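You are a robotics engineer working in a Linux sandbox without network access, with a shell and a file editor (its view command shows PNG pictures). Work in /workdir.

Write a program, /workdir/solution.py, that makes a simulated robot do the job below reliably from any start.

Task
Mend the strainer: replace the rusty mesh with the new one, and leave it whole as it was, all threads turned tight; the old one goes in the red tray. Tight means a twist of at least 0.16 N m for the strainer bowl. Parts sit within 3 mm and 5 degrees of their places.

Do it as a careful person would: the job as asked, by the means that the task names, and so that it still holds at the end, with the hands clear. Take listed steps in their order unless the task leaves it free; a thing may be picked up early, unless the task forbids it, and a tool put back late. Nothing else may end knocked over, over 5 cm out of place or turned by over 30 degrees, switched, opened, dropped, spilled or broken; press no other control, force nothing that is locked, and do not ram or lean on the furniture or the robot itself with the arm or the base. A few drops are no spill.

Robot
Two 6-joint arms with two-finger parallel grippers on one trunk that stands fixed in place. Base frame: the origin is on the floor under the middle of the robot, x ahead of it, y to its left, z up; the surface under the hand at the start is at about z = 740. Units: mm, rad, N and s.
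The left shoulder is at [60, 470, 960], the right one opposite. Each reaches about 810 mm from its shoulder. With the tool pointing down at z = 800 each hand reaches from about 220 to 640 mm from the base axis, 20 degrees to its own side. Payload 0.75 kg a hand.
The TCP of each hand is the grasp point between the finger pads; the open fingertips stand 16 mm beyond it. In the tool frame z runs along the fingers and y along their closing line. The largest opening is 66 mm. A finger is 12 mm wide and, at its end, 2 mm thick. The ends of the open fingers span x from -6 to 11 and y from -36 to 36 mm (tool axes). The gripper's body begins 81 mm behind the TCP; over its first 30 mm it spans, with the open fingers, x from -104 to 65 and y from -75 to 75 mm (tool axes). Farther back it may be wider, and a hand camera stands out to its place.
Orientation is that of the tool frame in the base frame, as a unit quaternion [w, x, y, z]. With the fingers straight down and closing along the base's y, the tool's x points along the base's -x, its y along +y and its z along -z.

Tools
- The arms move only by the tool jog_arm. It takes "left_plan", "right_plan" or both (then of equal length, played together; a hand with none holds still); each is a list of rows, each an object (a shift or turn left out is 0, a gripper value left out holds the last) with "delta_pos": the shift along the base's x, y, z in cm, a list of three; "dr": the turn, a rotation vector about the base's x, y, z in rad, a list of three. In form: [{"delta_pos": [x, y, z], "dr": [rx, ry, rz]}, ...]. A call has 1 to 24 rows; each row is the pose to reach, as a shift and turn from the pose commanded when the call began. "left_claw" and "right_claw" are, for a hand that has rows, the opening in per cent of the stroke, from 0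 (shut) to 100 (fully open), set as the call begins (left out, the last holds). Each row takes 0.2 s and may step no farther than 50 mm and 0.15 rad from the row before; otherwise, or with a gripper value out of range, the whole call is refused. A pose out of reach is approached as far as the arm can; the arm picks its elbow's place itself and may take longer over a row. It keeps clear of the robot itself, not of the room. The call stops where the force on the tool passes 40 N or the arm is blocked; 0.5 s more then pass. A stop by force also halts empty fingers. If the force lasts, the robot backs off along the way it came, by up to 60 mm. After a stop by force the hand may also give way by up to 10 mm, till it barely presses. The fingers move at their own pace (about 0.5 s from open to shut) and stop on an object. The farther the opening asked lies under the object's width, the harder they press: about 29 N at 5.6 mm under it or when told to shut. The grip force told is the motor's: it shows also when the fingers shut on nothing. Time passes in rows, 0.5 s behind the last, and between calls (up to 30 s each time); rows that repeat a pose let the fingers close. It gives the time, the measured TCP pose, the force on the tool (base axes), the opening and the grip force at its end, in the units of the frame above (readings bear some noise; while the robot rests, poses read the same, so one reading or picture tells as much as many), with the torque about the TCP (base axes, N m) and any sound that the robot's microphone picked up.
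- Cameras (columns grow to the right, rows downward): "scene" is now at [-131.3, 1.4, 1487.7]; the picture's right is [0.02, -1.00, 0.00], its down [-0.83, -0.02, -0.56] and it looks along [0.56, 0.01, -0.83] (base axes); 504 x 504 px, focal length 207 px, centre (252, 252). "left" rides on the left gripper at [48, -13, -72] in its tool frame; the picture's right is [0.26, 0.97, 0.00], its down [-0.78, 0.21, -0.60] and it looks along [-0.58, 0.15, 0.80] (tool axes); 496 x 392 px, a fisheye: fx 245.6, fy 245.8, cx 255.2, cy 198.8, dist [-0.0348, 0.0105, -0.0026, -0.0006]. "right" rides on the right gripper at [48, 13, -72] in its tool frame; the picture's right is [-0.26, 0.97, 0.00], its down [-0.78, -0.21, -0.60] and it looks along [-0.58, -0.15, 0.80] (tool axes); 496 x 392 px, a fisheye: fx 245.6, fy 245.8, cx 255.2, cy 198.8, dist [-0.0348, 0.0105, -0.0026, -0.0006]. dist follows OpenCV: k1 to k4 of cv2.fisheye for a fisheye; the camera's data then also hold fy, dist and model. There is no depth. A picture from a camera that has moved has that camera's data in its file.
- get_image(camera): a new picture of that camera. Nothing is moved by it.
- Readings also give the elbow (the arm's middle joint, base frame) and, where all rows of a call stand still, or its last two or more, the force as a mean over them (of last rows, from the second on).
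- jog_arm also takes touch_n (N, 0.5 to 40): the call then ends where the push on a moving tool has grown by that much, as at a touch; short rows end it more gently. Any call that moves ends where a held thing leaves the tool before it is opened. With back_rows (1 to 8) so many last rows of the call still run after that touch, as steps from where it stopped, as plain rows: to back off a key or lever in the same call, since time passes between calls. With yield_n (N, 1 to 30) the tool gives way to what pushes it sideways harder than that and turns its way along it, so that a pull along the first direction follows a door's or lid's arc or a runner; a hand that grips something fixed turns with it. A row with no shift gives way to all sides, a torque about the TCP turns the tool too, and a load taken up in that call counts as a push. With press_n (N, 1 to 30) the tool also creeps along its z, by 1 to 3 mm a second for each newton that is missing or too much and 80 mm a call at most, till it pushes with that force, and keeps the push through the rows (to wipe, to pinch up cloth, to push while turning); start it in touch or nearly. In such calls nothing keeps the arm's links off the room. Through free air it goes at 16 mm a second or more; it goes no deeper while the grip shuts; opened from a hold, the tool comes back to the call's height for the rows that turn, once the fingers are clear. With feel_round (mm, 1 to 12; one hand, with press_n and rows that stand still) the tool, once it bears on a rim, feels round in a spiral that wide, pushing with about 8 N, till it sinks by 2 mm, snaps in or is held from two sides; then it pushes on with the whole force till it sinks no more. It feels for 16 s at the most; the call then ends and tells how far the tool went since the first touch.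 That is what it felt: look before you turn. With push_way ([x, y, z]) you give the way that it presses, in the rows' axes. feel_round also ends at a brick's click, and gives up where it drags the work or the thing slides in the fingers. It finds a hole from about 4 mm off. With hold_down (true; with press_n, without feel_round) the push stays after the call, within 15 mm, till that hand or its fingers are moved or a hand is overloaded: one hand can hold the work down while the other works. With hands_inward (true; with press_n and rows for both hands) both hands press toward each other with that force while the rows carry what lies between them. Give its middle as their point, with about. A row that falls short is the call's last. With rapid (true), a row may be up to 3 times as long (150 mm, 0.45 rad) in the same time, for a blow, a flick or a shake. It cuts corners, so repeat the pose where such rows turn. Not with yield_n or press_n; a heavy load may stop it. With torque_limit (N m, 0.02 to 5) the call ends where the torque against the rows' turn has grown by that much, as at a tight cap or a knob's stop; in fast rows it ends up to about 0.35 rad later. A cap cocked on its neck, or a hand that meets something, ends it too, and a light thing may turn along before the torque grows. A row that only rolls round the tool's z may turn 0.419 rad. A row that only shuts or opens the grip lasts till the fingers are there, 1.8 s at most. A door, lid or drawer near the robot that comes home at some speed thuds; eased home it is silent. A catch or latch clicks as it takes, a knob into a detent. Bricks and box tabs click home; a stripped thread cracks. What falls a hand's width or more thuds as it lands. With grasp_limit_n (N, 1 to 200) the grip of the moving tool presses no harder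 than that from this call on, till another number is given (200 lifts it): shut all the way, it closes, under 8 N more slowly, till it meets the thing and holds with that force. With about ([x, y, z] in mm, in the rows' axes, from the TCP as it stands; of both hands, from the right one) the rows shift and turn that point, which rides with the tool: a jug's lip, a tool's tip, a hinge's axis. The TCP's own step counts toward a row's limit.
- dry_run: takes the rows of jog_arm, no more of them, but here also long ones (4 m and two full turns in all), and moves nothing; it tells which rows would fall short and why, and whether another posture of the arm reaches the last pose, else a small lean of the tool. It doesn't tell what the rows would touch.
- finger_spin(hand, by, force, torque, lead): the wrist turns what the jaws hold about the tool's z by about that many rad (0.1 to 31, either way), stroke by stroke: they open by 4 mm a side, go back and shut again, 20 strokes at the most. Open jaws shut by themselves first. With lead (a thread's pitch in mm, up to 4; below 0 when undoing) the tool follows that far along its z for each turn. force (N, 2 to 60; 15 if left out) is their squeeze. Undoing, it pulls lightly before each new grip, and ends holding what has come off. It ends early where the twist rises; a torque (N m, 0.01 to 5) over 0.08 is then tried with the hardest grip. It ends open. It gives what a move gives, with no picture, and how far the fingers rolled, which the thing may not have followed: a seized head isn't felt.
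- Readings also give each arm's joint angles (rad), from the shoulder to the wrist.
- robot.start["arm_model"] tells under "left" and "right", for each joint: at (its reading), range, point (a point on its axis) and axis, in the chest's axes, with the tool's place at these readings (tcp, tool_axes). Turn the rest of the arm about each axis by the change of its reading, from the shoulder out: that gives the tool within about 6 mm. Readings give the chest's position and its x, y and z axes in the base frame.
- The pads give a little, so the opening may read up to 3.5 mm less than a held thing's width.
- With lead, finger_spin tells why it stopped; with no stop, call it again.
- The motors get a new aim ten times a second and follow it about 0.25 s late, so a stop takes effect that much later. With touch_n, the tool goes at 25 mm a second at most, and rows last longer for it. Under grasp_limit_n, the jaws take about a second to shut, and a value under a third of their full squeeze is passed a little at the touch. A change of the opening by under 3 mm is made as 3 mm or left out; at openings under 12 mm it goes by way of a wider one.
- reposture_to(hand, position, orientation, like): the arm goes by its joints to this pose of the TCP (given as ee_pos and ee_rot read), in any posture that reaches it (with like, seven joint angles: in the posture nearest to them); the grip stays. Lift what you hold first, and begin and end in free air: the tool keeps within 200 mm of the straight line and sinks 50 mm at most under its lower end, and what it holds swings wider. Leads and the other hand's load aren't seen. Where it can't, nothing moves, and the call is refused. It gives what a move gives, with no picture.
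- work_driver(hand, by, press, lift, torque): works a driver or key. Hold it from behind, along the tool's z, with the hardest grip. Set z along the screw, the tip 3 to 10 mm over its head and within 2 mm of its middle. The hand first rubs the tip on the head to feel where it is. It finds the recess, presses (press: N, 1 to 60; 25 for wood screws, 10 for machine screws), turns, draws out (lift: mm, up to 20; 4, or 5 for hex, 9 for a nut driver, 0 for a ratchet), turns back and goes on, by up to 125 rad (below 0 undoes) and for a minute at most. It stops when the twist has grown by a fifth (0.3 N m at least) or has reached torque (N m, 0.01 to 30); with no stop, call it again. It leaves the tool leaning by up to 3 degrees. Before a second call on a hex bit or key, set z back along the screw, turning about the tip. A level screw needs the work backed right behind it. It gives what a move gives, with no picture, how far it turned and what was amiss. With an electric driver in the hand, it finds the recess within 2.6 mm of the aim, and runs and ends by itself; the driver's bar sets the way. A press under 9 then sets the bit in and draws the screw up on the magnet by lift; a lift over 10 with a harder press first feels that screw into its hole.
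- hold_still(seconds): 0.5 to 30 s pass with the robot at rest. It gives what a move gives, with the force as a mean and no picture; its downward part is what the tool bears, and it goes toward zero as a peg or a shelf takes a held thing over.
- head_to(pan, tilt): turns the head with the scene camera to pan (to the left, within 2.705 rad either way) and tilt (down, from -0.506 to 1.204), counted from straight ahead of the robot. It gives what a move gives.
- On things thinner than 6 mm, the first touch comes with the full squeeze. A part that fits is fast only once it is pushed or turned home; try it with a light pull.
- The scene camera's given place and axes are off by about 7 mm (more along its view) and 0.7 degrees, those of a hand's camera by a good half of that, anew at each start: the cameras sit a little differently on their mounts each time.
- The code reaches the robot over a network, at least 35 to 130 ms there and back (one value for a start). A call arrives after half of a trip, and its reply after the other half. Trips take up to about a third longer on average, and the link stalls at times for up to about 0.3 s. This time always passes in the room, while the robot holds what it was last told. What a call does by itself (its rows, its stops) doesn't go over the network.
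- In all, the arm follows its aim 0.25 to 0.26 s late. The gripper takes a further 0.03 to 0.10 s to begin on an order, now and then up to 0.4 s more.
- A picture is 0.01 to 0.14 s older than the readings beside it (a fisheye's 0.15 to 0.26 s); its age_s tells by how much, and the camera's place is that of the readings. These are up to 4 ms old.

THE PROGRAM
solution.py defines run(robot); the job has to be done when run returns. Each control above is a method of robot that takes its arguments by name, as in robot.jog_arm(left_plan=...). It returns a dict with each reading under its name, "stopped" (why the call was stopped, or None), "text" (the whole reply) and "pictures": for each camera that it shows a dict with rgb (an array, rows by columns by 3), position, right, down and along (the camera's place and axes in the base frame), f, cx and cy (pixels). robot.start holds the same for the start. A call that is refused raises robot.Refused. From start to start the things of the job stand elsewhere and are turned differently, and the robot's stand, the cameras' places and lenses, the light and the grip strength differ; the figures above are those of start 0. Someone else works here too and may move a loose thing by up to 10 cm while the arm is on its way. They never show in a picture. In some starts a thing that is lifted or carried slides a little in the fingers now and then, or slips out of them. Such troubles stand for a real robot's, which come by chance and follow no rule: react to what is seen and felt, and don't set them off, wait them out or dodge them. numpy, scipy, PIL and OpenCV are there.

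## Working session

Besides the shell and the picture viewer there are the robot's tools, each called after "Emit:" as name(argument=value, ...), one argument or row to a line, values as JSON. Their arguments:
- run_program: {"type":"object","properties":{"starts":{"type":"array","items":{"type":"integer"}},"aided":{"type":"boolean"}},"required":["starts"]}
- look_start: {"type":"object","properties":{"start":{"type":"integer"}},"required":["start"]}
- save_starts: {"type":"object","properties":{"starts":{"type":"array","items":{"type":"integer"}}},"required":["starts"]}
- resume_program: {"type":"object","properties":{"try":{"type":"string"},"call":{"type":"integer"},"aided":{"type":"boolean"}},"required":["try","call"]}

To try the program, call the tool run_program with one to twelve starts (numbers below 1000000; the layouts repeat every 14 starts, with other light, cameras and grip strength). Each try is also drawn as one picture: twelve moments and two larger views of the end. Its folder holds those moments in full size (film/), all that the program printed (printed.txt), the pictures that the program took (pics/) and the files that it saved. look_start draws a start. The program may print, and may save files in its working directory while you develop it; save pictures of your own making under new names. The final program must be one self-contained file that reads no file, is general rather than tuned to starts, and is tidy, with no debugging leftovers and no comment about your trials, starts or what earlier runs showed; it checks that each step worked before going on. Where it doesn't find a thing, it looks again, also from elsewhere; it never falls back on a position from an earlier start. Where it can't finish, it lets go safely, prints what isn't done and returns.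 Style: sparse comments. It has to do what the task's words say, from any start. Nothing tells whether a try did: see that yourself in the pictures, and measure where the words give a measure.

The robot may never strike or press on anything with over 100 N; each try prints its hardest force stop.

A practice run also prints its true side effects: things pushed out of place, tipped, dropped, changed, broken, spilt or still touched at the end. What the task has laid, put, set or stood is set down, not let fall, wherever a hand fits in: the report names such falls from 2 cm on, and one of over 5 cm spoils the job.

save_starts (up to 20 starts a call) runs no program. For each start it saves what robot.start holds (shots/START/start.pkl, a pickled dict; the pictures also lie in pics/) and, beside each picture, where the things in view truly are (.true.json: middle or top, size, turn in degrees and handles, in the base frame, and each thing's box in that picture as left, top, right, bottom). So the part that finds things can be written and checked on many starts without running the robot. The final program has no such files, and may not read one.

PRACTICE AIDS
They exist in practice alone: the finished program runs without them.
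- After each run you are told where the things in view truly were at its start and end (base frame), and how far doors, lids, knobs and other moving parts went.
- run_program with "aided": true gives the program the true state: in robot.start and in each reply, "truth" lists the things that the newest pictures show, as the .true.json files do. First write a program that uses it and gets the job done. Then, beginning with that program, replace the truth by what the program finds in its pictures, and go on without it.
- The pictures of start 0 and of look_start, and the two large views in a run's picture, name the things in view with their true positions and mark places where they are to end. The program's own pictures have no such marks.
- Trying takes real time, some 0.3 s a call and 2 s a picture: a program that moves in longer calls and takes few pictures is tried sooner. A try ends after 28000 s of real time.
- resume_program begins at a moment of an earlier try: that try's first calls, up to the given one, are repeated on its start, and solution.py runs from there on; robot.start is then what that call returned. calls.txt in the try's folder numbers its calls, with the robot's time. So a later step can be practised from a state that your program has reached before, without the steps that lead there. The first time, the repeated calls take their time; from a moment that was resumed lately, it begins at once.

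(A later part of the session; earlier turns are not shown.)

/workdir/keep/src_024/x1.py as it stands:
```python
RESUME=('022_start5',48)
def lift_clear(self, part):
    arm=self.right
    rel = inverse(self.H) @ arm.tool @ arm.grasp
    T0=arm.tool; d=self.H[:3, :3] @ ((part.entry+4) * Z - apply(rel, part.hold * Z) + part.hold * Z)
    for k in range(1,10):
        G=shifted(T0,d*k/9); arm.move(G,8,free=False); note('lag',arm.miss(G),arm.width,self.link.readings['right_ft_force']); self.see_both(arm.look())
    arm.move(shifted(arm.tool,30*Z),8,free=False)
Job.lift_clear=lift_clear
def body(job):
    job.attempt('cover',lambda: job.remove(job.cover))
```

```bash
cd /workdir && cat src/50_bench.py
```

```text
# ---------------------------------------------------------------- looking and moving about

SEEN, SURE = 0.45, 0.55


def hand_pose(point, yaw, tilt, axis=Z, tip=TIP):
    R = turn(between(Z, axis)) @ attitude(yaw, tilt)
    return pose(point - R @ tip, R)


def facing(T):
    """The heading toward which the hand at T looks."""
    return bearing(np.cross(T[:3, 1], Z))


def at_height(p, z):
    return np.array([p[0], p[1], z])


def note(*what):
    pass


class Bench:
    """What is on the table, and the ways to look at it and to move among it."""

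    def __init__(self, robot):
        self.link = Link(robot)
        self.arms = self.right, self.left = Arm(self.link, "right"), Arm(self.link, "left")
        self.cover, self.bowl, self.keeper = cover(), bowl(), keeper()
        self.old, self.new = mesh("rusty mesh"), mesh("new mesh")
        self.parts = [self.old, self.new, self.keeper, self.bowl, self.cover]
        self.stack = [self.old, self.keeper, self.bowl, self.cover]
        self.tray = tray()
        self.H = self.ground = None
        self.shunned = []
        self.surveyed = False

    def loose_parts(self, but=None):
        """The parts that are known to rest on the table."""
        busy = self.stack + [arm.held for arm in self.arms] + [but]
        return [part for part in self.parts if part.T is not None and not part.lost and part not in busy]

    def obstacles(self, but=None):
        """Upright drums (place, radius, top) round all that stands on the table."""
        if self.H is None:
            return []
        drums = [(self.H[:3, 3], 31, TABLE + head(self.stack).height), (self.H[:3, 3], 60, TABLE + SEAT)]
        for x in (-60, 60):
            drums += [(apply(self.H, x * X), 22, TABLE + 52)]
            drums += [(apply(self.H, [0.9 * x, y, 0]), 42, TABLE + 16) for y in (-30, 30)]
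        for thing in [self.tray] + self.loose_parts(but):
            ends = apply(thing.T, [[0, 0, 0], [0, 0, thing.height]])
            lean = flat(thing.T[:3, 2])
            drums.append((ends.mean(0), thing.radius + lean * thing.height / 2, ends[:, 2].max() + lean * thing.radius))
        return drums

    def clearance(self, T, but=None):
        """The gap between the hand at T and everything else."""
        body = apply(T, HAND)
        points = np.r_[body, apply(T, FINGERS)]
        gaps = [np.maximum(np.hypot(*(points - place)[:, :2].T) - radius, points[:, 2] - top).min()
                for place, radius, top in self.obstacles(but)]
        return min(gaps + [body[:, 2].min() - TABLE])

    def way(self, arm, goal):
        """A route to a tool pose over whatever stands between, or None."""
        start = arm.tool
        line = np.linspace(start[:3, 3], goal[:3, 3], 20)
        tops = [top for place, radius, top in self.obstacles() if np.hypot(*(line - place)[:, :2].T).min() < radius + 110]
        floor = 15 + max(tops + [TABLE + (200 if self.H is None else 62)])
        points = np.r_[HAND, FINGERS]
        if arm.held:
            points = np.r_[points, apply(arm.grasp, octagon(arm.held.radius, 0))]

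        def raised(T):
            return arm.in_reach(shifted(T, max(0, floor - apply(T, points)[:, 2].min()) * Z))

        def plumb(T, yaw):
            return raised(pose(T[:3, 3], attitude(yaw)))

        midway = pose(line[10])
        for stops in ([], [plumb(start, facing(start)), plumb(midway, arm.outward(line[10])), plumb(goal, facing(goal))]):
            path = arm.route([raised(start), *stops, raised(goal), goal], 36)
            if path:
                return path
        return None

    def go(self, arm, goal):
        path = self.way(arm, goal)
        if path is None:
            raise Trouble(f"the {arm.side} arm has no way to {np.round(goal[:3, 3])}")
        arm.follow(path)

    def rest(self, arm):
        place = np.array([arm.shoulder[0] + 300, 0.8 * arm.shoulder[1], TABLE + 250])
        if np.linalg.norm(arm.tool[:3, 3] - place) > 60:
            self.go(arm, hand_pose(place, arm.outward(place), 0))

    def travel(self, arm, goal):
        self.rest(self.left if arm is self.right else self.right)
        self.go(arm, goal)

    def survey(self):
        """Find the strainer, the tray and the bare table with the scene camera."""
        for arm in self.arms:
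            self.rest(arm)
        for pan, tilt in ((0, 1.0), (-0.3, 0.85), (0.3, 1.15)):
            self.link.call("head_to", pan=pan, tilt=tilt)
            view = View(self.link.picture("scene"))
            fits = [search(view, thing, lambda p: (np.abs(p[:, 0] - 420) < 280) & (np.abs(p[:, 1]) < 600))
                    for thing in (head(self.stack), self.tray)]
            note("survey", *[(fit.p, fit.score) for fit in fits])
            if min(fit.score for fit in fits) > SURE:
                self.H, self.tray.T = (aligned(shifted(fit.T, (TABLE - fit.p[2]) * Z)) for fit in fits)
                self.ground = Ground(view, [(self.H[:3, 3], 104), (self.tray.T[:3, 3], self.tray.radius)])
                self.surveyed = True
                return
        raise Trouble("the strainer and the tray are not both in sight")

    def calibrate(self, arm):
        """Learn the hand camera's place and the joints' errors from four views of the strainer."""
        strainer = head(self.stack)
        top = apply(self.H, strainer.height * Z)
        arm.grip(arm.STROKE)
        shots = []
        for swing, tilt, back, up in ((0, 0.1, 130, 25), (0.9, 0.2, 70, 35), (-0.9, 0.2, 70, 35), (0, 0.3, 40, 30)):
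            yaw = arm.outward(top) + swing
            self.travel(arm, arm.in_reach(hand_pose(top - back * heading(yaw) + up * Z, yaw, tilt)))
            shots.append((self.link.picture(arm.side), arm.q))
        arm.mount = find_mount([picture for picture, _ in shots], arm.mount, arm.width)[0]
        sightings = []
        for picture, q in shots:
            view = arm.view(picture, q)
            fit = track(view, strainer, self.H, 35, lean=0.06)
            note("view", fit.p, fit.score)
            if fit.score > SURE:
                sightings.append((q, inverse(view.T) @ fit.T))
        if len(sightings) < 3 or arm.calibrate(sightings) > 6:
            self.surveyed = False
            raise Trouble(f"the {arm.side} hand's views of the strainer do not agree")
        q, seen = sightings[-1]
        found = aligned(arm.tool_at(q) @ arm.mount @ seen)
        apart = at_height((self.H - found)[:3, 3], 0)
        arm.offset, self.H = arm.offset + apart, shifted(found, apart)
        note("calibrated", arm.bias * 1e3, arm.offset, found[:3, 3])

    def see_head(self, view, blockers=()):
        fit = revisit(view, head(self.stack), aligned(self.H), (8, 30, 130), blockers, lean=0.015)
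        note("head", fit.p, fit.axis * 57.3, fit.score, fit.weakest)
        if fit.score < SEEN:
            self.surveyed = False
            raise Trouble("the strainer is not where it was")
        self.H = fit.T
        return fit.T

    def see_tray(self, view, blockers=()):
        fit = track(view, self.tray, aligned(self.tray.T), 35, blockers, lean=0.02)
        note("tray", fit.p, fit.score)
        if fit.score < SURE:
            self.surveyed = False
            raise Trouble("the tray is not where it was")
        self.tray.T = fit.T

    def see_part(self, view, part):
        """The pose of a part that is on the head or about where it was on the table."""
        if part in self.stack:
            part.T = self.see_head(view) @ pose(part.level * Z)
            return part.T
        fit = revisit(view.of(part), part, aligned(part.T) if part.upright else part.T, (7, 22),
                      lean=0.02 if part.upright else 0.08)
        note(part.name, fit.p, fit.axis * 57.3, fit.score, fit.weakest)
        if fit.weakest < SEEN:
            part.lost = True
            raise Trouble(f"the {part.name} is not where it was")
        part.T = fit.T
        return fit.T

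    def see_held(self, arm, view):
        """Measure how the part sits in the fingers."""
        part, local = arm.held, view.of(arm.held).within(arm.tool)
        if not arm.spans(part):
            raise Trouble(f"the {part.name} is no longer in the fingers")
        spread, down = [0.04, 0.04, part.spin, 3, 1.5, 3], -arm.tool[2, :3]

        def fitted(slide, swing, yaw=0.0):
            guess = pose(TIP + slide * down, turn(swing * Y)) @ shifted(arm.grasp, -TIP) @ pose(R=turn(yaw * Z))
            fit = refine(local, part.shape, guess, spread, blur=5)
            fit.score -= 0.02 * bool(slide or swing) + 0.001 * abs(slide)
            return fit

        fits = [fitted(0, 0, yaw) for yaw in part.turns]
        for slides, swings in (((-3, 0, 4), (0, 0.1, -0.1)), (range(-8, 33, 4), (0, 0.1, -0.1, 0.25, -0.25))):
            fits += [fitted(slide, swing) for slide in slides for swing in swings]
            fit = refine(local, part.shape, max(fits, key=lambda fit: fit.score).T, spread, blur=1.3)
            if fit.score > 0.62:
                break
        note("held", fit.p, fit.axis * 57.3, fit.score)
        if fit.score > SURE or fit.score > 0.4 and np.linalg.norm(fit.p - arm.grasp[:3, 3]) < 4:
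            arm.grasp = fit.T
        part.T = arm.tool @ arm.grasp
        return part.T

    def look_down(self, post, back, up):
        """A picture of a place on the table, by the hand on its side."""
        arm = self.left if post[1] > 0 else self.right
        yaw = arm.outward(post)
        tops = [top + 20 for place, radius, top in self.obstacles() if flat(place - post) < radius + back + 110]
        arm.grip(arm.STROKE)
        self.travel(arm, arm.in_reach(hand_pose(at_height(post - back * heading(yaw), max(tops + [TABLE + up])), yaw, 0)))
        return arm.look()

    def locate(self, part):
        """Look for a part on the table, first near where it was, then from farther and farther off."""
        posts = [np.array([x, y, TABLE]) for y in (230, 60, -230, -420) for x in (360, 500)]
        if part.T is not None:
            posts = [part.middle] + sorted(posts, key=lambda post: flat(post - part.middle))

        def allowed(places):
            free = (places[:, 0] > self.ground.front) & (np.hypot(*(places - post[:2]).T) < 280)
            for other in [self.H] + [other.T for other in self.loose_parts(part)]:
                free &= np.hypot(*(places - other[:2, 3]).T) > 45
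            return free & (np.min([np.hypot(*(places - arm.shoulder[:2]).T) for arm in self.arms], 0) < 720)

        for post in posts:
            for back, up in ((90, 170), (50, 110), (70, 120)):
                fit = search(self.look_down(post, back, up), part, allowed, [(head(self.stack).shape, self.H)])
                note("search", part.name, post, fit.p, fit.axis, fit.score)
                if fit.score < 0.5:
                    break
                post, before = apply(fit.T, part.height / 2 * Z), post
                if up < 170 and flat(post - before) < 20 and fit.score > SURE:
                    part.T, part.lost = fit.T, False
                    return
        raise Trouble(f"the {part.name} is nowhere in sight")
```

```bash
cd /workdir && cat src/60_hands.py
```

```text
# ---------------------------------------------------------------- picking and placing

GRIPS = sorted((0.6 * abs(tilt - 0.28) + 0.2 * abs(swing), tilt, swing)
               for tilt in np.arange(0, 0.78, 0.07) for swing in (0, 0.5, -0.5, 1, -1, 1.5, -1.5))


class Handler(Bench):
    """Picking parts up, standing them upright and setting them down."""

    def grip_pose(self, arm, part, T, tilt, swing=0.0):
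        point = apply(T, part.hold * Z)
        return hand_pose(point, arm.outward(point) + swing, tilt, T[:3, 2])

    def best_grip(self, arm, part, place, later, routed=False):
        """How well (above 0 if at all) the arm takes the part at place and holds it at later places; tilt; swing."""
        best = (-99, -99, 0.0, 0.0)
        for cost, tilt, swing in GRIPS:
            if 1 - cost < best[0]:
                break
            G = self.grip_pose(arm, part, pose(place), tilt, swing)
            worth = min(arm.comfort(G), 1 if part in self.stack else (self.clearance(G, part) - 4) / 16)
            if worth - cost > best[0]:
                worth = min([worth] + [arm.comfort(self.grip_pose(arm, part, pose(p), tilt)) for p in later])
            if worth - cost > best[0] and (not routed or worth < 0 or self.way(arm, G)):
                best = worth - cost, worth, tilt, swing
        return best[1:]

    def head_places(self, part):
        return [apply(self.H, z * Z) for z in (part.seat, part.clear + 15)]

    def handiness(self, part, place):
        """How well the right hand can take the part from there to the head: above 0 if at all."""
        worth, tilt, _ = self.best_grip(self.right, part, place, self.head_places(part))
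        return min(worth - 0.2, (0.6 - tilt) / 0.3)

    def places(self, part, arm):
        """Bare places for a part, in the arm's reach and well apart from the others; the handy ones first."""
        points = self.ground.points[::4, ::4].reshape(-1, 3)
        room, depth = (grid[::4, ::4].ravel() for grid in (self.ground.room, self.ground.depth))

        def distance(p):
            return np.hypot(*(points - p)[:, :2].T)

        room = np.min([room] + [distance(place) - radius for place, radius, _ in self.obstacles(part)], 0) - part.radius
        fit = (room > 22) & (depth > 85) & (distance(arm.shoulder) < 680) & (distance(arm.shoulder) > 260)
        for other in self.loose_parts(part):
            fit &= distance(other.middle) > 85 + part.radius + other.radius
        for place in self.shunned:
            fit &= distance(place) > 50
        cost = distance(self.H[:3, 3]) - 4 * np.minimum(room, 60) + 3 * np.maximum(distance(self.right.shoulder) - 590, 0)
        found = [k for k in np.argsort(cost) if fit[k]]
        handy = np.zeros(len(points))
        handy[found[:120]] = [self.handiness(part, points[k]) for k in found[:120]]
        cost += 1e3 * (handy < 0.2) - 300 * np.minimum(handy, 0.8)
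        return [points[k] for k in sorted(found, key=cost.__getitem__)]

    def align(self, arm, goal, tolerance, point=TIP, tries=3, upward=2.5):
        """Look and move until the hand is at the pose that goal makes of a picture."""
        for k in range(tries + 1):
            G = goal(arm.look())
            miss = arm.miss(G, point)
            twist = np.linalg.norm(turn_of(G[:3, :3] @ arm.tool[:3, :3].T))
            note("align", miss, twist * 57.3)
            if flat(miss) < tolerance and abs(miss[2]) < max(upward, tolerance) and twist < 0.02 * tolerance or k == tries:
                return G
            if flat(miss) > 25:
                self.travel(arm, G)
            else:
                arm.move(G)

    def hover(self, arm, part, grip):
        """Bring the open fingers over a part; grip gives the tool's pose for a pose of the part."""
        if part in self.stack:
            part.T = self.H @ pose(part.level * Z)
        arm.grip(min(arm.STROKE, part.width + 24))
        top = part.T[2, 3] + (part.height if part.upright else part.radius)
        above = top + 22 - apply(grip(part.T), TIP)[2]
        self.travel(arm, arm.in_reach(shifted(grip(part.T), (above + 8) * Z)))
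        self.align(arm, lambda view: arm.in_reach(shifted(grip(self.see_part(view, part)), above * Z)), 3.5, upward=12)

    def pick(self, arm, part, grip):
        self.hover(arm, part, grip)
        arm.move(grip(part.T))
        self.align(arm, lambda view: grip(self.see_part(view, part)), 1.2, upward=1.5, tries=4)
        arm.relax()
        arm.grip(0)
        note("gripped", arm.width)
        if not arm.spans(part):
            raise Trouble(f"the fingers missed the {part.name}")
        arm.held, arm.grasp = part, inverse(arm.tool) @ part.T
        view = arm.look()
        self.see_held(arm, view)
        return view

    def pick_upright(self, arm, part, later):
        """Take a standing part with a grip that also serves at the later places."""
        place = apply(self.H, part.level * Z) if part in self.stack else part.T[:3, 3]
        worth, tilt, swing = self.best_grip(arm, part, place, later, routed=True)
        note("grip", part.name, worth, tilt, swing)
        return self.pick(arm, part, lambda T: self.grip_pose(arm, part, T, tilt, swing))

    def rise(self, arm, by, free=True):
        arm.move(arm.in_reach(shifted(arm.tool, by * Z)), step=15, free=free)

    def release(self, arm):
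        part = arm.held
        part.T = arm.tool @ arm.grasp
        arm.relax()
        arm.grip(min(arm.STROKE, part.width + 20))
        arm.held = None
        self.rise(arm, part.T[2, 3] + part.height + 22 - apply(arm.tool, TIP)[2])

    def holding_at(self, arm, place, axis=Z, swing=0.0):
        """The tool's pose that has the held part stand at place, the hand swung that far from facing outward."""
        G = aligned(arm.tool @ arm.grasp, axis) @ inverse(arm.grasp)
        R = turn(wrap(arm.outward(place) + swing - facing(G)) * axis) @ G[:3, :3]
        R = turn(max(0, math.acos(-R[2, 2]) - 0.85) * R[:, 1]) @ R
        return pose(place - R @ arm.grasp[:3, 3], R)

    def set_down(self, arm, place, swing=0.0):
        """Lower the held part until the hand lags behind its aim, and let go."""
        part, lag = arm.held, 0.0

        def holding(height):
            G = self.holding_at(arm, place, swing=swing)
            return shifted(G, (height + part.radius * flat((G @ arm.grasp)[:3, 2])) * Z)

        self.travel(arm, holding(35))
        self.see_held(arm, arm.look())
        for height in (18, 9, *range(0, -25, -3)):
            arm.move(holding(height), step=5, free=False)
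            before, lag = lag, -arm.miss(holding(height), arm.grasp[:3, 3])[2]
            note("down", height, lag)
            if lag > max(2.5, before + 1):
                if height + lag > 8:
                    self.see_held(arm, arm.look())
                if -arm.miss(holding(0), arm.grasp[:3, 3])[2] < 8 + 4 * (lag > 6):
                    self.release(arm)
                    part.T = aligned(part.T)
                    return self.see_part(arm.look(), part)
                if lag > 12:
                    break
        self.shunned.append(place)
        raise Trouble(f"the {part.name} did not touch down")

    def park(self, arm):
        """Stand the held part on a bare place."""
        part = arm.held
        places = self.places(part, arm)
        for least in (0.75, 0.3):
            for swing in (0, 0.7, -0.7, 1.2, -1.2):
                for place in places:
                    G = self.holding_at(arm, place, swing=swing)
                    if (all(arm.comfort(shifted(G, up * Z)) > least for up in (0, 35, 70))
                            and self.clearance(G, part) > 12 and self.way(arm, G)):
                        note("park", place, swing, least)
                        return self.set_down(arm, place, swing)
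        raise Trouble(f"there is no room to put the {part.name} down")

    def erect(self, part):
        """Take a lying part with the hand leaning over its top, and stand it up."""
        def grip(T):
            along = heading(bearing(T[:3, 2]))
            point = apply(T, (part.hold + 4) * Z) - 5 * along
            return hand_pose(at_height(point, max(point[2] - 7, TABLE + 4)), bearing(along), -0.6)

        ways = [part.T] + [part.T @ pose(part.height * Z, turn(math.pi * X))] * (part.shape is TUBE)
        options = [(min(arm.comfort(grip(T)), self.clearance(grip(T), part) / 10)
                    - 0.2 * abs(wrap(bearing(T[:3, 2]) - arm.outward(part.middle))), arm, T)
                   for T in ways for arm in self.arms if self.way(arm, grip(T))]
        if not options:
            raise Trouble(f"neither hand can get at the lying {part.name}")
        _, arm, part.T = max(options, key=lambda option: option[0])
        self.pick(arm, part, grip)
        self.rise(arm, 40)
        self.park(arm)

    def shift(self, part):
        """Carry a standing part to a better place; False if neither hand can get at it."""
        here, options = part.T[:3, 3], []
        self.shunned.append(here)
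        for arm in self.arms:
            for place in self.places(part, arm)[:8] if flat(here - arm.shoulder) < 760 else []:
                later = [here + 70 * Z, place]
                options.append((self.best_grip(arm, part, here, later, routed=True)[0], arm, later))
        worth, arm, later = max(options, key=lambda option: min(option[0], 0.75), default=(0, None, None))
        note("shift", part.name, worth, arm and arm.side)
        if worth > 0:
            self.pick_upright(arm, part, later)
            self.rise(arm, 30)
            self.park(arm)
        return worth > 0

    def bring_near(self, part):
        """Move the part to where the right hand can use it, or else a neighbour that is in the way."""
        near = [other for other in self.loose_parts(part)
                if other.upright and other is not self.old and flat(other.middle - part.middle) < 160]
        near.sort(key=lambda other: flat(other.middle - part.middle))
        if not any(self.shift(one) for one in [part] + near):
            raise Trouble(f"neither hand can get at the {part.name}")

    def make_handy(self, part):
        if part.T is None:
            self.locate(part)
        for _ in range(4):
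            if not part.upright:
                self.erect(part)
            elif self.handiness(part, part.T[:3, 3]) < 0:
                self.bring_near(part)
            else:
                return
        raise Trouble(f"the {part.name} cannot be brought within the right hand's reach")
```

```bash
cd /workdir && cat src/70_job.py src/dev_proxy.py
```

```text
# ---------------------------------------------------------------- the job

THREAD = 6 * math.pi
ROLL = 2.8
STIFF, TIGHT = 0.42, 0.5


class Job(Handler):
    def __init__(self, robot):
        super().__init__(robot)
        self.screwed = THREAD

    def see_both(self, view):
        """The held part's pose in the head's frame."""
        part = self.right.held
        P = self.see_held(self.right, view)
        rel = inverse(self.see_head(view, [] if part in self.stack else [(part.shape, P)])) @ P
        O = turn((bearing(self.H[:3, 0]) - self.right.outward(self.H[:3, 3])) * Z)
        note("rel", part.name, O @ rel[:3, 3], (O @ rel[:3, 2])[:2] * 57.3)
        return rel

    def count_as_on(self, part):
        """Note that the part now rests loosely on the head."""
        self.stack.append(part)
        part.level = part.loose
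        if part is self.bowl:
            self.screwed = 0.0

    def count_turn(self, by):
        self.screwed = max(0.0, self.screwed + by)
        self.bowl.level = np.interp(self.screwed, [0, THREAD], [self.bowl.loose, self.bowl.seat])

    def foot_height(self):
        return apply(inverse(self.H) @ self.right.tool, self.right.grasp[:3, 3])[2]

    def lift_clear(self, part):
        """Draw the held part straight up along the head's axis."""
        arm = self.right
        for height in (part.entry + 4, part.clear + 15):
            if self.foot_height() < height - 3:
                rel = inverse(self.H) @ arm.tool @ arm.grasp
                G = shifted(arm.tool, self.H[:3, :3] @ (height * Z - apply(rel, part.hold * Z) + part.hold * Z))
                arm.move(arm.in_reach(G), step=8, free=False)

    def take_off(self, part):
        arm = self.right
        self.see_both(self.pick_upright(arm, part, self.head_places(part)))
        G, start = arm.tool, self.foot_height()
        for effort in range(1, 11 if part.snaps else 4):
            if part.snaps:
                arm.push((2.5 * effort + 1) * Z)
            else:
                arm.move(shifted(G, (4 * effort + 4) * Z), step=3, free=False)
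            note("pull", effort, self.foot_height() - start)
            if self.foot_height() > start + 5:
                break
        else:
            arm.relax()
            if part is self.bowl:
                self.count_turn(1.0)
            raise Trouble(f"the {part.name} does not come off")
        self.stack.remove(part)
        self.see_both(arm.look())
        self.lift_clear(part)

    def remove(self, part):
        if part in self.stack:
            self.take_off(part)
            self.park(self.right)

    def grip_bowl(self, roll):
        """Turn the open hand to this roll, centre it on the bowl and shut it."""
        arm = self.right

        def centred(view):
            R = aligned(arm.tool, -Z)[:3, :3]
            return arm.in_reach(pose(apply(self.see_head(view), (SEAT + 60) * Z), R))

        arm.grip(arm.STROKE)
        arm.roll(roll - arm.q[5])
        self.align(arm, centred, 1.5, np.zeros(3), upward=7)
        arm.relax()
        arm.grip(0)
        if not arm.spans(self.bowl):
            raise Trouble("the fingers missed the bowl")

    def reach_for_bowl(self):
        arm = self.right

        def grip(T):
            point = apply(T, 60 * Z)
            return arm.in_reach(pose(point, attitude(arm.outward(point))))

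        self.hover(arm, self.bowl, grip)
        arm.move(grip(self.bowl.T))

    def leave_bowl(self):
        self.right.relax()
        self.right.grip(self.right.STROKE)
        self.right.roll(-self.right.q[5])
        self.rise(self.right, 75)

    def undo_stroke(self, gently):
        """Turn the bowl back by one stroke; gives the turn, or 0 if the bowl resists."""
        arm = self.right
        self.grip_bowl(ROLL)
        before = arm.q[5]
        try:
            if gently and arm.roll(-0.45, 0.05) > STIFF:
                return 0.0
            arm.roll(-ROLL - arm.q[5], 0.3, torque_limit=STIFF)
        except Stopped:
            return 0.0
        finally:
            self.count_turn(arm.q[5] - before)
        return before - arm.q[5]

    def unscrew(self):
        self.reach_for_bowl()
        needed, done = self.screwed + 3, 0.0
        while done < needed:
            turned = self.undo_stroke(gently=not done)
            note("stroke", turned, self.link.readings["right_moment"][2])
            if not turned:
                break
            done += turned
        self.leave_bowl()

    def remove_bowl(self):
        if self.bowl in self.stack and self.screwed > 0:
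            self.unscrew()
        self.remove(self.bowl)

    def in_tray(self, part):
        return part in self.loose_parts() and np.all(np.abs(apply(inverse(self.tray.T), part.middle)) < [55, 45, 45])

    def discard(self):
        arm, part = self.right, self.old
        if self.in_tray(part):
            return
        if part in self.stack:
            self.take_off(part)
        else:
            self.take_up(part)
        self.travel(arm, self.holding_at(arm, at_height(self.tray.T[:3, 3], TABLE + 55)))
        view = arm.look()
        self.see_tray(view, [(part.shape, self.see_held(arm, view))])
        self.set_down(arm, at_height(self.tray.T[:3, 3], TABLE + 4))
        if not self.in_tray(part):
            raise Trouble("the rusty mesh is not in the tray")

    def take_up(self, part):
        self.make_handy(part)
        self.pick_upright(self.right, part, self.head_places(part))
        self.rise(self.right, 30)

    def hold_over(self, height, tolerance):
        """Bring the held part's foot onto the head's axis at this height."""
        arm = self.right

        def goal(view=None):
            if view:
                self.see_both(view)
            return self.holding_at(arm, apply(self.H, height * Z), self.H[:3, 2])

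        arm.move(goal())
        self.align(arm, goal, tolerance, arm.grasp[:3, 3])

    def lower_onto(self, part):
        """Lower the held part in stages, circling wider and wider where it sticks; True once it is down."""
        arm = self.right
        for stage in sorted({max(height, part.loose - 3) for height in (part.entry - 6, part.entry - 15, 0)}, reverse=True):
            rel = inverse(self.H) @ arm.tool @ arm.grasp
            guided = rel[2, 3] < part.entry
            step = at_height(-apply(rel, guided * part.hold * Z), stage - rel[2, 3])
            goal = shifted(arm.tool, self.H[:3, :3] @ step)
            for radius in (0, 2, 3.5) if guided else (0, 2, 3.5, 5):
                circle = [shifted(goal, radius * heading(k * math.pi / 5)) for k in range(11 if radius else 0)]
                arm.move(*circle, goal, step=6, free=False)
                note("work", stage, radius, self.foot_height())
                if self.foot_height() < max(stage + 3, part.loose + 4.5):
                    break
            else:
                return False
            self.see_both(arm.look())
        return True

    def put_on(self, part):
        arm = self.right
        self.take_up(part)
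        self.travel(arm, self.holding_at(arm, apply(self.H, (part.clear + 20) * Z)))
        self.hold_over(part.clear + 12, 2.5)
        for _ in range(3):
            self.hold_over(part.entry + 5, 1.3)
            if self.lower_onto(part):
                return self.count_as_on(part)
            self.see_both(arm.look())
        raise Trouble(f"the {part.name} does not go on")

    def press_home(self, part):
        """Press the gripped part harder and harder until it snaps in; else try it with a light pull."""
        arm = self.right
        self.link.sounds = ""
        for force in np.arange(5, 31, 2.5):
            arm.push(-force * Z)
            note("press", force, self.foot_height())
            if "snap" in self.link.sounds:
                return
        home = self.foot_height()
        arm.push(4 * Z)
        if self.foot_height() > home + 2.5:
            arm.push(-2 * Z)
            raise Trouble(f"the {part.name} does not snap in")

    def fit(self, part):
        arm = self.right
        if part not in self.stack:
            self.put_on(part)
        elif part.snaps:
            self.pick_upright(arm, part, self.head_places(part))
        if part.snaps:
            self.press_home(part)
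            part.level = part.seat
        if arm.held:
            self.release(arm)
        self.see_head(arm.look())

    def screw_stroke(self):
        """Turn the bowl on by one stroke, the slower the nearer the thread's end; True once it is tight."""
        arm, twist, firm = self.right, 0.0, 0.0
        self.grip_bowl(-ROLL)
        arm.push(-3 * Z)
        while arm.q[5] < ROLL - (0 if twist > 0.15 else 0.1):
            before = arm.q[5]
            step = 0.03 if twist > 0.15 else 0.12 if self.screwed > THREAD - 1.8 else 0.9
            twist = arm.roll(min(step, ROLL + 0.05 - before), 0.3)
            self.count_turn(arm.q[5] - before)
            firm = firm + step if twist > 0.15 else 0.0
            note("screw", self.screwed, twist, arm.aim[5] - arm.q[5] - arm.trim[5])
            if twist > TIGHT or firm > 0.8 and twist > 0.25:
                return True
        return False

    def fit_bowl(self):
        if self.bowl not in self.stack:
            self.fit(self.bowl)
        self.reach_for_bowl()
        tight = False
        while not tight and self.screwed < THREAD + 8:
            tight = self.screw_stroke()
        self.leave_bowl()
        if not tight or self.screwed < THREAD - 3:
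            self.remove_bowl()
            raise Trouble("the bowl did not take the thread")

    def finish(self):
        self.see_head(self.look_down(self.H[:3, 3], 90, 200))
        self.see_part(self.look_down(self.old.middle, 50, 110), self.old)
        self.discard()
        for arm in self.arms:
            self.rest(arm)

    def free_hands(self):
        """Leave both hands empty and up, with what they held set down."""
        for arm in self.arms:
            part = arm.held
            if part and not arm.spans(part):
                part.T, part.lost, arm.held = arm.tool @ arm.grasp, True, None
            elif part in self.stack:
                self.release(arm)
            elif part:
                if flat(arm.tool[:3, 3] - self.H[:3, 3]) < 50:
                    self.lift_clear(part)
                self.park(arm)
            if apply(arm.tool, TIP)[2] < TABLE + 200:
                arm.grip(arm.STROKE)
                self.rise(arm, TABLE + 200 - apply(arm.tool, TIP)[2])

    def lies_seated(self, part):
        """Whether a part that slipped over the head has dropped onto its seat."""
        if part.T is None or flat(part.middle - self.H[:3, 3]) > 50:
            return False
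        view = self.look_down(self.H[:3, 3], 70, 190)
        T = self.see_head(view, [(part.shape, self.H @ pose(part.loose * Z))]) @ pose(part.loose * Z)
        fit = track(view, part, T, 3, lean=0.03)
        note("seated", fit.p - T[:3, 3], fit.score, fit.weakest)
        return fit.weakest > SURE and np.linalg.norm(fit.p - T[:3, 3]) < 8

    def recover(self):
        """Free the hands and find again whatever has moved."""
        self.free_hands()
        if not self.surveyed:
            self.survey()
        for part in self.parts:
            if part.lost and part not in self.stack:
                if self.lies_seated(part):
                    self.count_as_on(part)
                else:
                    self.locate(part)
            part.lost = False

    def attempt(self, name, step):
        for retry in range(5):
            try:
                if retry:
                    self.recover()
                step()
                return True
            except Trouble as trouble:
                print(f"While {name}: {trouble}.")
        return False

    def give_up(self):
        try:
            self.free_hands()
            for arm in self.arms:
                self.rest(arm)
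        except Trouble as trouble:
            print(f"While letting go: {trouble}.")

    def steps(self):
        return [("finding the strainer", self.survey),
                ("sighting it with the left hand", lambda: self.calibrate(self.left)),
                ("sighting it with the right hand", lambda: self.calibrate(self.right)),
                ("fetching the new mesh", lambda: self.make_handy(self.new)),
                ("taking off the cover", lambda: self.remove(self.cover)),
                ("taking off the bowl", self.remove_bowl),
                ("taking off the keeper", lambda: self.remove(self.keeper)),
                ("putting the rusty mesh in the tray", self.discard),
                ("putting on the new mesh", lambda: self.fit(self.new)),
                ("pressing on the keeper", lambda: self.fit(self.keeper)),
                ("screwing on the bowl", self.fit_bowl),
                ("pressing on the cover", lambda: self.fit(self.cover)),
                ("checking the work", self.finish)]


def run(robot):
    job = Job(robot)
    steps = job.steps()
    for k, (name, step) in enumerate(steps):
        if not job.attempt(name, step):
            job.give_up()
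            print("Not done:", "; ".join(name for name, _ in steps[k:]) + ".")
            return
    print("The strainer is mended.")


# ======== dev only ========
import pickle, time, traceback
np.set_printoptions(precision=1, suppress=True, linewidth=200)
RESUME = None
class Proxy:
    def __init__(s, robot):
        s._r = robot; s.start = robot.start; s.Refused = robot.Refused; s.truth = {}; s.base = 0; s.clock = 0
        s.log = [('start', s.pack(s.start))]; s._note(s.start)
    def pack(s, r):
        r = dict(r); r['pictures'] = {k: {**p, 'rgb': cv2.imencode('.png', np.asarray(p['rgb']))[1]} for k, p in (r.get('pictures') or {}).items()}
        return r
    def _note(s, r):
        for t in r.get('truth') or []: s.truth[t['name']] = t
        s.clock = r.get('clock', s.clock)
    def __getattr__(s, name):
        f = getattr(s._r, name)
        def g(**kw):
            snap = JOB and copy.deepcopy(snapshot(JOB, True))
            r = f(**kw); s._note(r); p = s.pack(r); p['_snap'] = snap; p['_call'] = (name, kw); s.log.append((name, p))
            if name == 'get_image' and JOB and kw['camera'] != 'scene':
                a = getattr(JOB, kw['camera'])
                p['_arm'] = dict(tool=a.tool, mount=a.mount, width=a.width, grasp=a.grasp, held=a.held and a.held.name, H=JOB.H, stack=[x.name for x in JOB.stack], parts={x.name: x.T for x in JOB.parts}, side=kw['camera'])
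            extra = {k: v for k, v in r.items() if v and k != 'pictures' and any(w in k for w in ('sound', 'stopped', 'heard'))} if name != 'get_image' else {}
            if extra: note('!!', {k: v for k, v in extra.items() if k in ('stopped', 'heard')})
            return r
        return g
    @property
    def n(s): return s.base + len(s.log) - 1
    def save(s): pickle.dump(s.log, open('log.pkl', 'wb'))
def fmt(x):
    if isinstance(x, (float, np.floating)): return '%.3g' % x if abs(x) < 100 else '%.1f' % x
    if isinstance(x, (tuple, list)): return '(' + ' '.join(map(fmt, x)) + ')'
    return str(x)
JOB = PROXY = None
import builtins
def note(*a):
    with open('notes.txt', 'a') as f: builtins.print(f'[{PROXY.n} {PROXY.clock:.0f}s]', *map(fmt, a), file=f)
def print(*a): note('>>>', *a); builtins.print(f'[{PROXY.n}]', ' '.join(map(str, a))[:130])
def tr(*names): note('TRUE', *[(n, t['centre'], t['yaw'], t['tilt']) for n, t in PROXY.truth.items() if any(k in n for k in names) and 'centre' in t])
def snapshot(job, light=False):
    nm = lambda v: ('@', v.name) if isinstance(v, Thing) else [nm(x) for x in v] if isinstance(v, list) else v
    things = {t.name: {k: getattr(t, k) for k in ('T', 'lost', 'level') if hasattr(t, k)} for t in job.parts + [job.tray]}
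    arms = {a.side: {k: nm(v) for k, v in vars(a).items() if k != 'link'} for a in (job.left, job.right)}
    own = {k: nm(v) for k, v in vars(job).items() if not isinstance(v, (Thing, Arm, Link, Ground)) and k not in ('parts', 'arms')}
    if light: return dict(things=things, arms=arms, own=own)
    return dict(things=things, arms=arms, own=own, ground=job.ground and vars(job.ground), readings={k: v for k, v in job.link.readings.items() if k not in ('pictures', 'truth')}, start=FIRST)
def restore(job, S):
    by = {t.name: t for t in job.parts + [job.tray]}
    un = lambda v: by[v[1]] if isinstance(v, tuple) and len(v) == 2 and isinstance(v[0], str) and v[0] == '@' else [un(x) for x in v] if isinstance(v, list) else v
    for n, d in S['things'].items(): vars(by[n]).update(d)
    for n, d in S['arms'].items(): vars(getattr(job, n)).update({k: un(v) for k, v in d.items()})
    vars(job).update({k: un(v) for k, v in S['own'].items()}); job.link.readings.update(S['readings'])
    if S['ground']: job.ground = Ground.__new__(Ground); vars(job.ground).update(S['ground'])
def mark(tag):
    pickle.dump(snapshot(JOB), open(f'ck_{PROXY.n}.pkl', 'wb')); note('=====', tag)
def run(robot):
    global JOB, PROXY, FIRST
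    PROXY = Proxy(robot); S = None
    FIRST = {**robot.start, 'pictures': {k: {**p, 'rgb': None} for k, p in robot.start.get('pictures', {}).items()}}
    if RESUME:
        import glob
        d = f'/workdir/runs/{RESUME[0]}'; cks = sorted(int(f.split('_')[-1][:-4]) for f in glob.glob(d + '/ck_*.pkl')); ck = max(c for c in cks if c <= RESUME[1])
        S = pickle.load(open(f'{d}/ck_{ck}.pkl', 'rb')); PROXY.start = FIRST = S['start']; PROXY.base = RESUME[1]
        if ck != RESUME[1]:
            L = pickle.load(open(d + '/log.pkl', 'rb')); k = RESUME[1] - cks[0]
            for n, r in L[1:k + 1]: S['readings'].update({a: b for a, b in r.items() if a not in ('pictures', 'truth') and a[0] != '_'})
            S.update(L[k + 1][1].get('_snap') or {}); del L
    JOB = Job(PROXY)
    if S: restore(JOB, S)
    try: body(JOB)
    finally: PROXY.save()
def body(job):
    steps = job.steps()
    for k in range(getattr(job, 'done', 0), len(steps)):
        job.done = k; mark(steps[k][0])
        if not job.attempt(*steps[k]): job.give_up(); print('NOT DONE', steps[k][0]); return
        tr('head')
    job.done = len(steps); mark('end')
```

```bash
cd /workdir; ls runs | tail -20; cat tools/n.sh; cat src/x1.py; cat tools/off.py
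```

```text
029_start1
029_start3
030_start100
030_start102
030_start104
030_start106
030_start107
030_start109
030_start110
030_start111
031_start104
031_start108
031_start112
031_start113
031_start115
031_start117
031_start119
031_start124
031_start130
031_start135
#!/bin/sh
# n.sh run from to [exclude regex]
echo "== $1"; awk -F'[][ ]' -v a=$2 -v b=$3 '$2>=a && $2<=b' /workdir/runs/$1/notes.txt | grep -v -E "\] (${4:-TRUE})" | cut -c1-125
RESUME=('025_start1',294)
def body(job):
    a=job.right; a.aim=a.hung(a.q); part=job.keeper
    job.take_up(part)
    job.travel(a, job.holding_at(a, apply(job.H, (part.clear + 20) * Z)))
    job.hold_over(part.clear + 12, 2.5)
    out=a.outward(job.H[:3,3])
    def st(t):
        rel=inverse(job.H)@a.tool@a.grasp; O=turn((bearing(job.H[:3,0])-out)*Z); note(t,O@rel[:3,3],job.H[:3,3])
        return rel[2,3]
    for off in ((0,0),(2,0),(-2,0),(0,2),(0,-2),(2.5,2.5),(-2.5,-2.5)):
        aside=turn(out*Z)@np.array([*off,0.])
        note('---- off',off)
        job.hold_over(part.entry+4,1.3,aside)
        G=job.holding_at(a, apply(job.H,(part.entry-4.5)*Z)+aside, job.H[:3,2])
        a.move(G,3,free=False); h=st('down')
        for r in (2,3.5,5):
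            if h<part.entry-2.8: break
            goals=[shifted(G,r*heading(out+k*math.pi/5)) for k in range(11)]+[G]
            a.follow(a.route(goals),free=False); h=st('circle %.1f'%r)
        job.see_both(a.look())
        job.lift_clear(part)
    tr('head')
"""offline job from a checkpoint"""
import sys,time,pickle; sys.path.insert(0,'/workdir/tools')
from dl import *
import solution as S
def job_at(run,ck):
    St=pickle.load(open(f'/workdir/runs/{run}/ck_{ck}.pkl','rb'))
    S.note=lambda *a: None
    j=S.Job(Fake(St['start'])); S.restore(j,St); return j
```

```bash
cd /workdir && grep -n "=====" runs/031_start113/notes.txt; sed -n '/taking off the keeper/,$p' runs/031_start113/notes.txt | head -60
```

```text
1:[0 0s] ===== finding the strainer
4:[4 7s] ===== sighting it with the left hand
11:[13 24s] ===== sighting it with the right hand
18:[23 44s] ===== fetching the new mesh
39:[53 104s] ===== taking off the cover
69:[82 144s] ===== taking off the bowl
117:[147 244s] ===== taking off the keeper
[147 244s] ===== taking off the keeper
[147 244s] grip keeper 1 0.28 0
[150 247s] head [ 511.5 -138.4  739.3] [ 0.   0.4 57.3] 0.761 0.73
[150 247s] align [-0.1  1.7 -8.6] 0.481
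[152 250s] head [ 511.3 -138.6  739.5] [ 0.1  0.4 57.3] 0.75 0.725
[152 250s] align [-0.3  0.1 -0.7] 0.119
[154 252s] gripped 16.2
[155 252s] held [ 6.  -0.1 24.5] [-17.6  -1.2 -54.5] 0.665
[155 252s] held [ 6.2 -0.  24.4] [-18.1  -1.7 -54.3] 0.666
[155 252s] head [ 511.3 -138.6  739.1] [ 0.2  0.5 57.3] 0.736 0.717
[155 252s] rel keeper [ -0.7   0.3 110.8] [ 2.2 -1.8]
[156 254s] pull 1 0.0369
[157 255s] pull 2 0.0226
[158 256s] pull 3 -0.03
[159 257s] pull 4 0.0718
[160 258s] pull 5 0.0182
[161 259s] pull 6 0.0602
[162 261s] pull 7 2.7
[163 262s] pull 8 4.96
[164 263s] pull 9 8.66
[165 263s] held [ 6.3 -0.1 24.5] [-19.2  -1.  -54. ] 0.672
[165 263s] head [ 516.3 -131.5  746.9] [-0.5 -0.  57.3] 0.762 0.741
[165 263s] rel keeper [ -1.2  -0.  111.4] [ 3.6 -2.2]
[167 267s] park [ 650. -420.  740.] 0 0.75
[168 272s] !! {'stopped': 'stopped in row 15 (right hand): the force on the tool passed its limit at 51 N (the readings are from after the stop); the commanded pose is now the measured one'}
[168 272s] >>> While taking off the keeper: the right arm was stopped: stopped in row 15 (right hand): the force on the tool passed its limit at 51 N (the readings are from after the stop); the commanded pose is now the measured one.
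[168 272s] park [ 650. -420.  740.] 0 0.75
[169 275s] !! {'stopped': 'stopped in row 8 (right hand): the force on the tool passed its limit at 57 N (the readings are from after the stop); the commanded pose is now the measured one'}
[169 275s] >>> While taking off the keeper: the right arm was stopped: stopped in row 8 (right hand): the force on the tool passed its limit at 57 N (the readings are from after the stop); the commanded pose is now the measured one.
[169 275s] park [ 650. -420.  740.] 0 0.75
[170 278s] !! {'stopped': 'stopped in row 5 (right hand): the held thing left the tool; the commanded pose is now the measured one'}
[170 278s] >>> While taking off the keeper: the right arm was stopped: stopped in row 5 (right hand): the held thing left the tool; the commanded pose is now the measured one.
[175 285s] search keeper [ 652.1 -421.9  838.4] [ 744.7 -369.6  754. ] [ 0.9  0.  -0.5] 0.384
[178 289s] search keeper [ 500. -420.  740.] [ 510.8 -419.5  752.7] [-0.9  0.  -0.5] 0.378
[181 294s] search keeper [ 500. -230.  740.] [ 412.3 -459.   754.7] [-0.4 -0.8 -0.5] 0.251
[184 299s] search keeper [ 360. -420.  740.] [ 467.4 -324.2  752.3] [ 0.7  0.6 -0.5] 0.245
[187 304s] search keeper [ 360. -230.  740.] [ 424.6 -475.9  755.3] [ 0.   0.9 -0.5] 0.296
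[191 311s] search keeper [500.  60. 740.] [0. 0. 0.] [0. 0. 1.] 0
[194 314s] search keeper [360.  60. 740.] [0. 0. 0.] [0. 0. 1.] 0
[197 317s] search keeper [500. 230. 740.] [0. 0. 0.] [0. 0. 1.] 0
[200 321s] search keeper [360. 230. 740.] [0. 0. 0.] [0. 0. 1.] 0
[200 321s] >>> While taking off the keeper: the keeper is nowhere in sight.
[206 330s] search keeper [ 652.1 -421.9  838.4] [ 747.5 -395.2  751.9] [-0.5  0.7 -0.4] 0.368
[209 334s] search keeper [ 500. -420.  740.] [ 488.6 -356.8  753.8] [-0.7 -0.5 -0.4] 0.33
[212 338s] search keeper [ 500. -230.  740.] [ 414.5 -460.5  754.7] [-0.2 -0.9 -0.4] 0.293
[215 343s] search keeper [ 360. -420.  740.] [ 437.5 -469.3  751.8] [-0.4  0.8 -0.4] 0.268
[218 348s] search keeper [ 360. -230.  740.] [ 429.8 -473.5  751.1] [-0.4  0.8 -0.5] 0.241
[222 355s] search keeper [500.  60. 740.] [0. 0. 0.] [0. 0. 1.] 0
[225 358s] search keeper [360.  60. 740.] [0. 0. 0.] [0. 0. 1.] 0
[228 362s] search keeper [500. 230. 740.] [0. 0. 0.] [0. 0. 1.] 0
[231 365s] search keeper [360. 230. 740.] [0. 0. 0.] [0. 0. 1.] 0
[231 365s] >>> While taking off the keeper: the keeper is nowhere in sight.
[234 370s] >>> NOT DONE taking off the keeper
```

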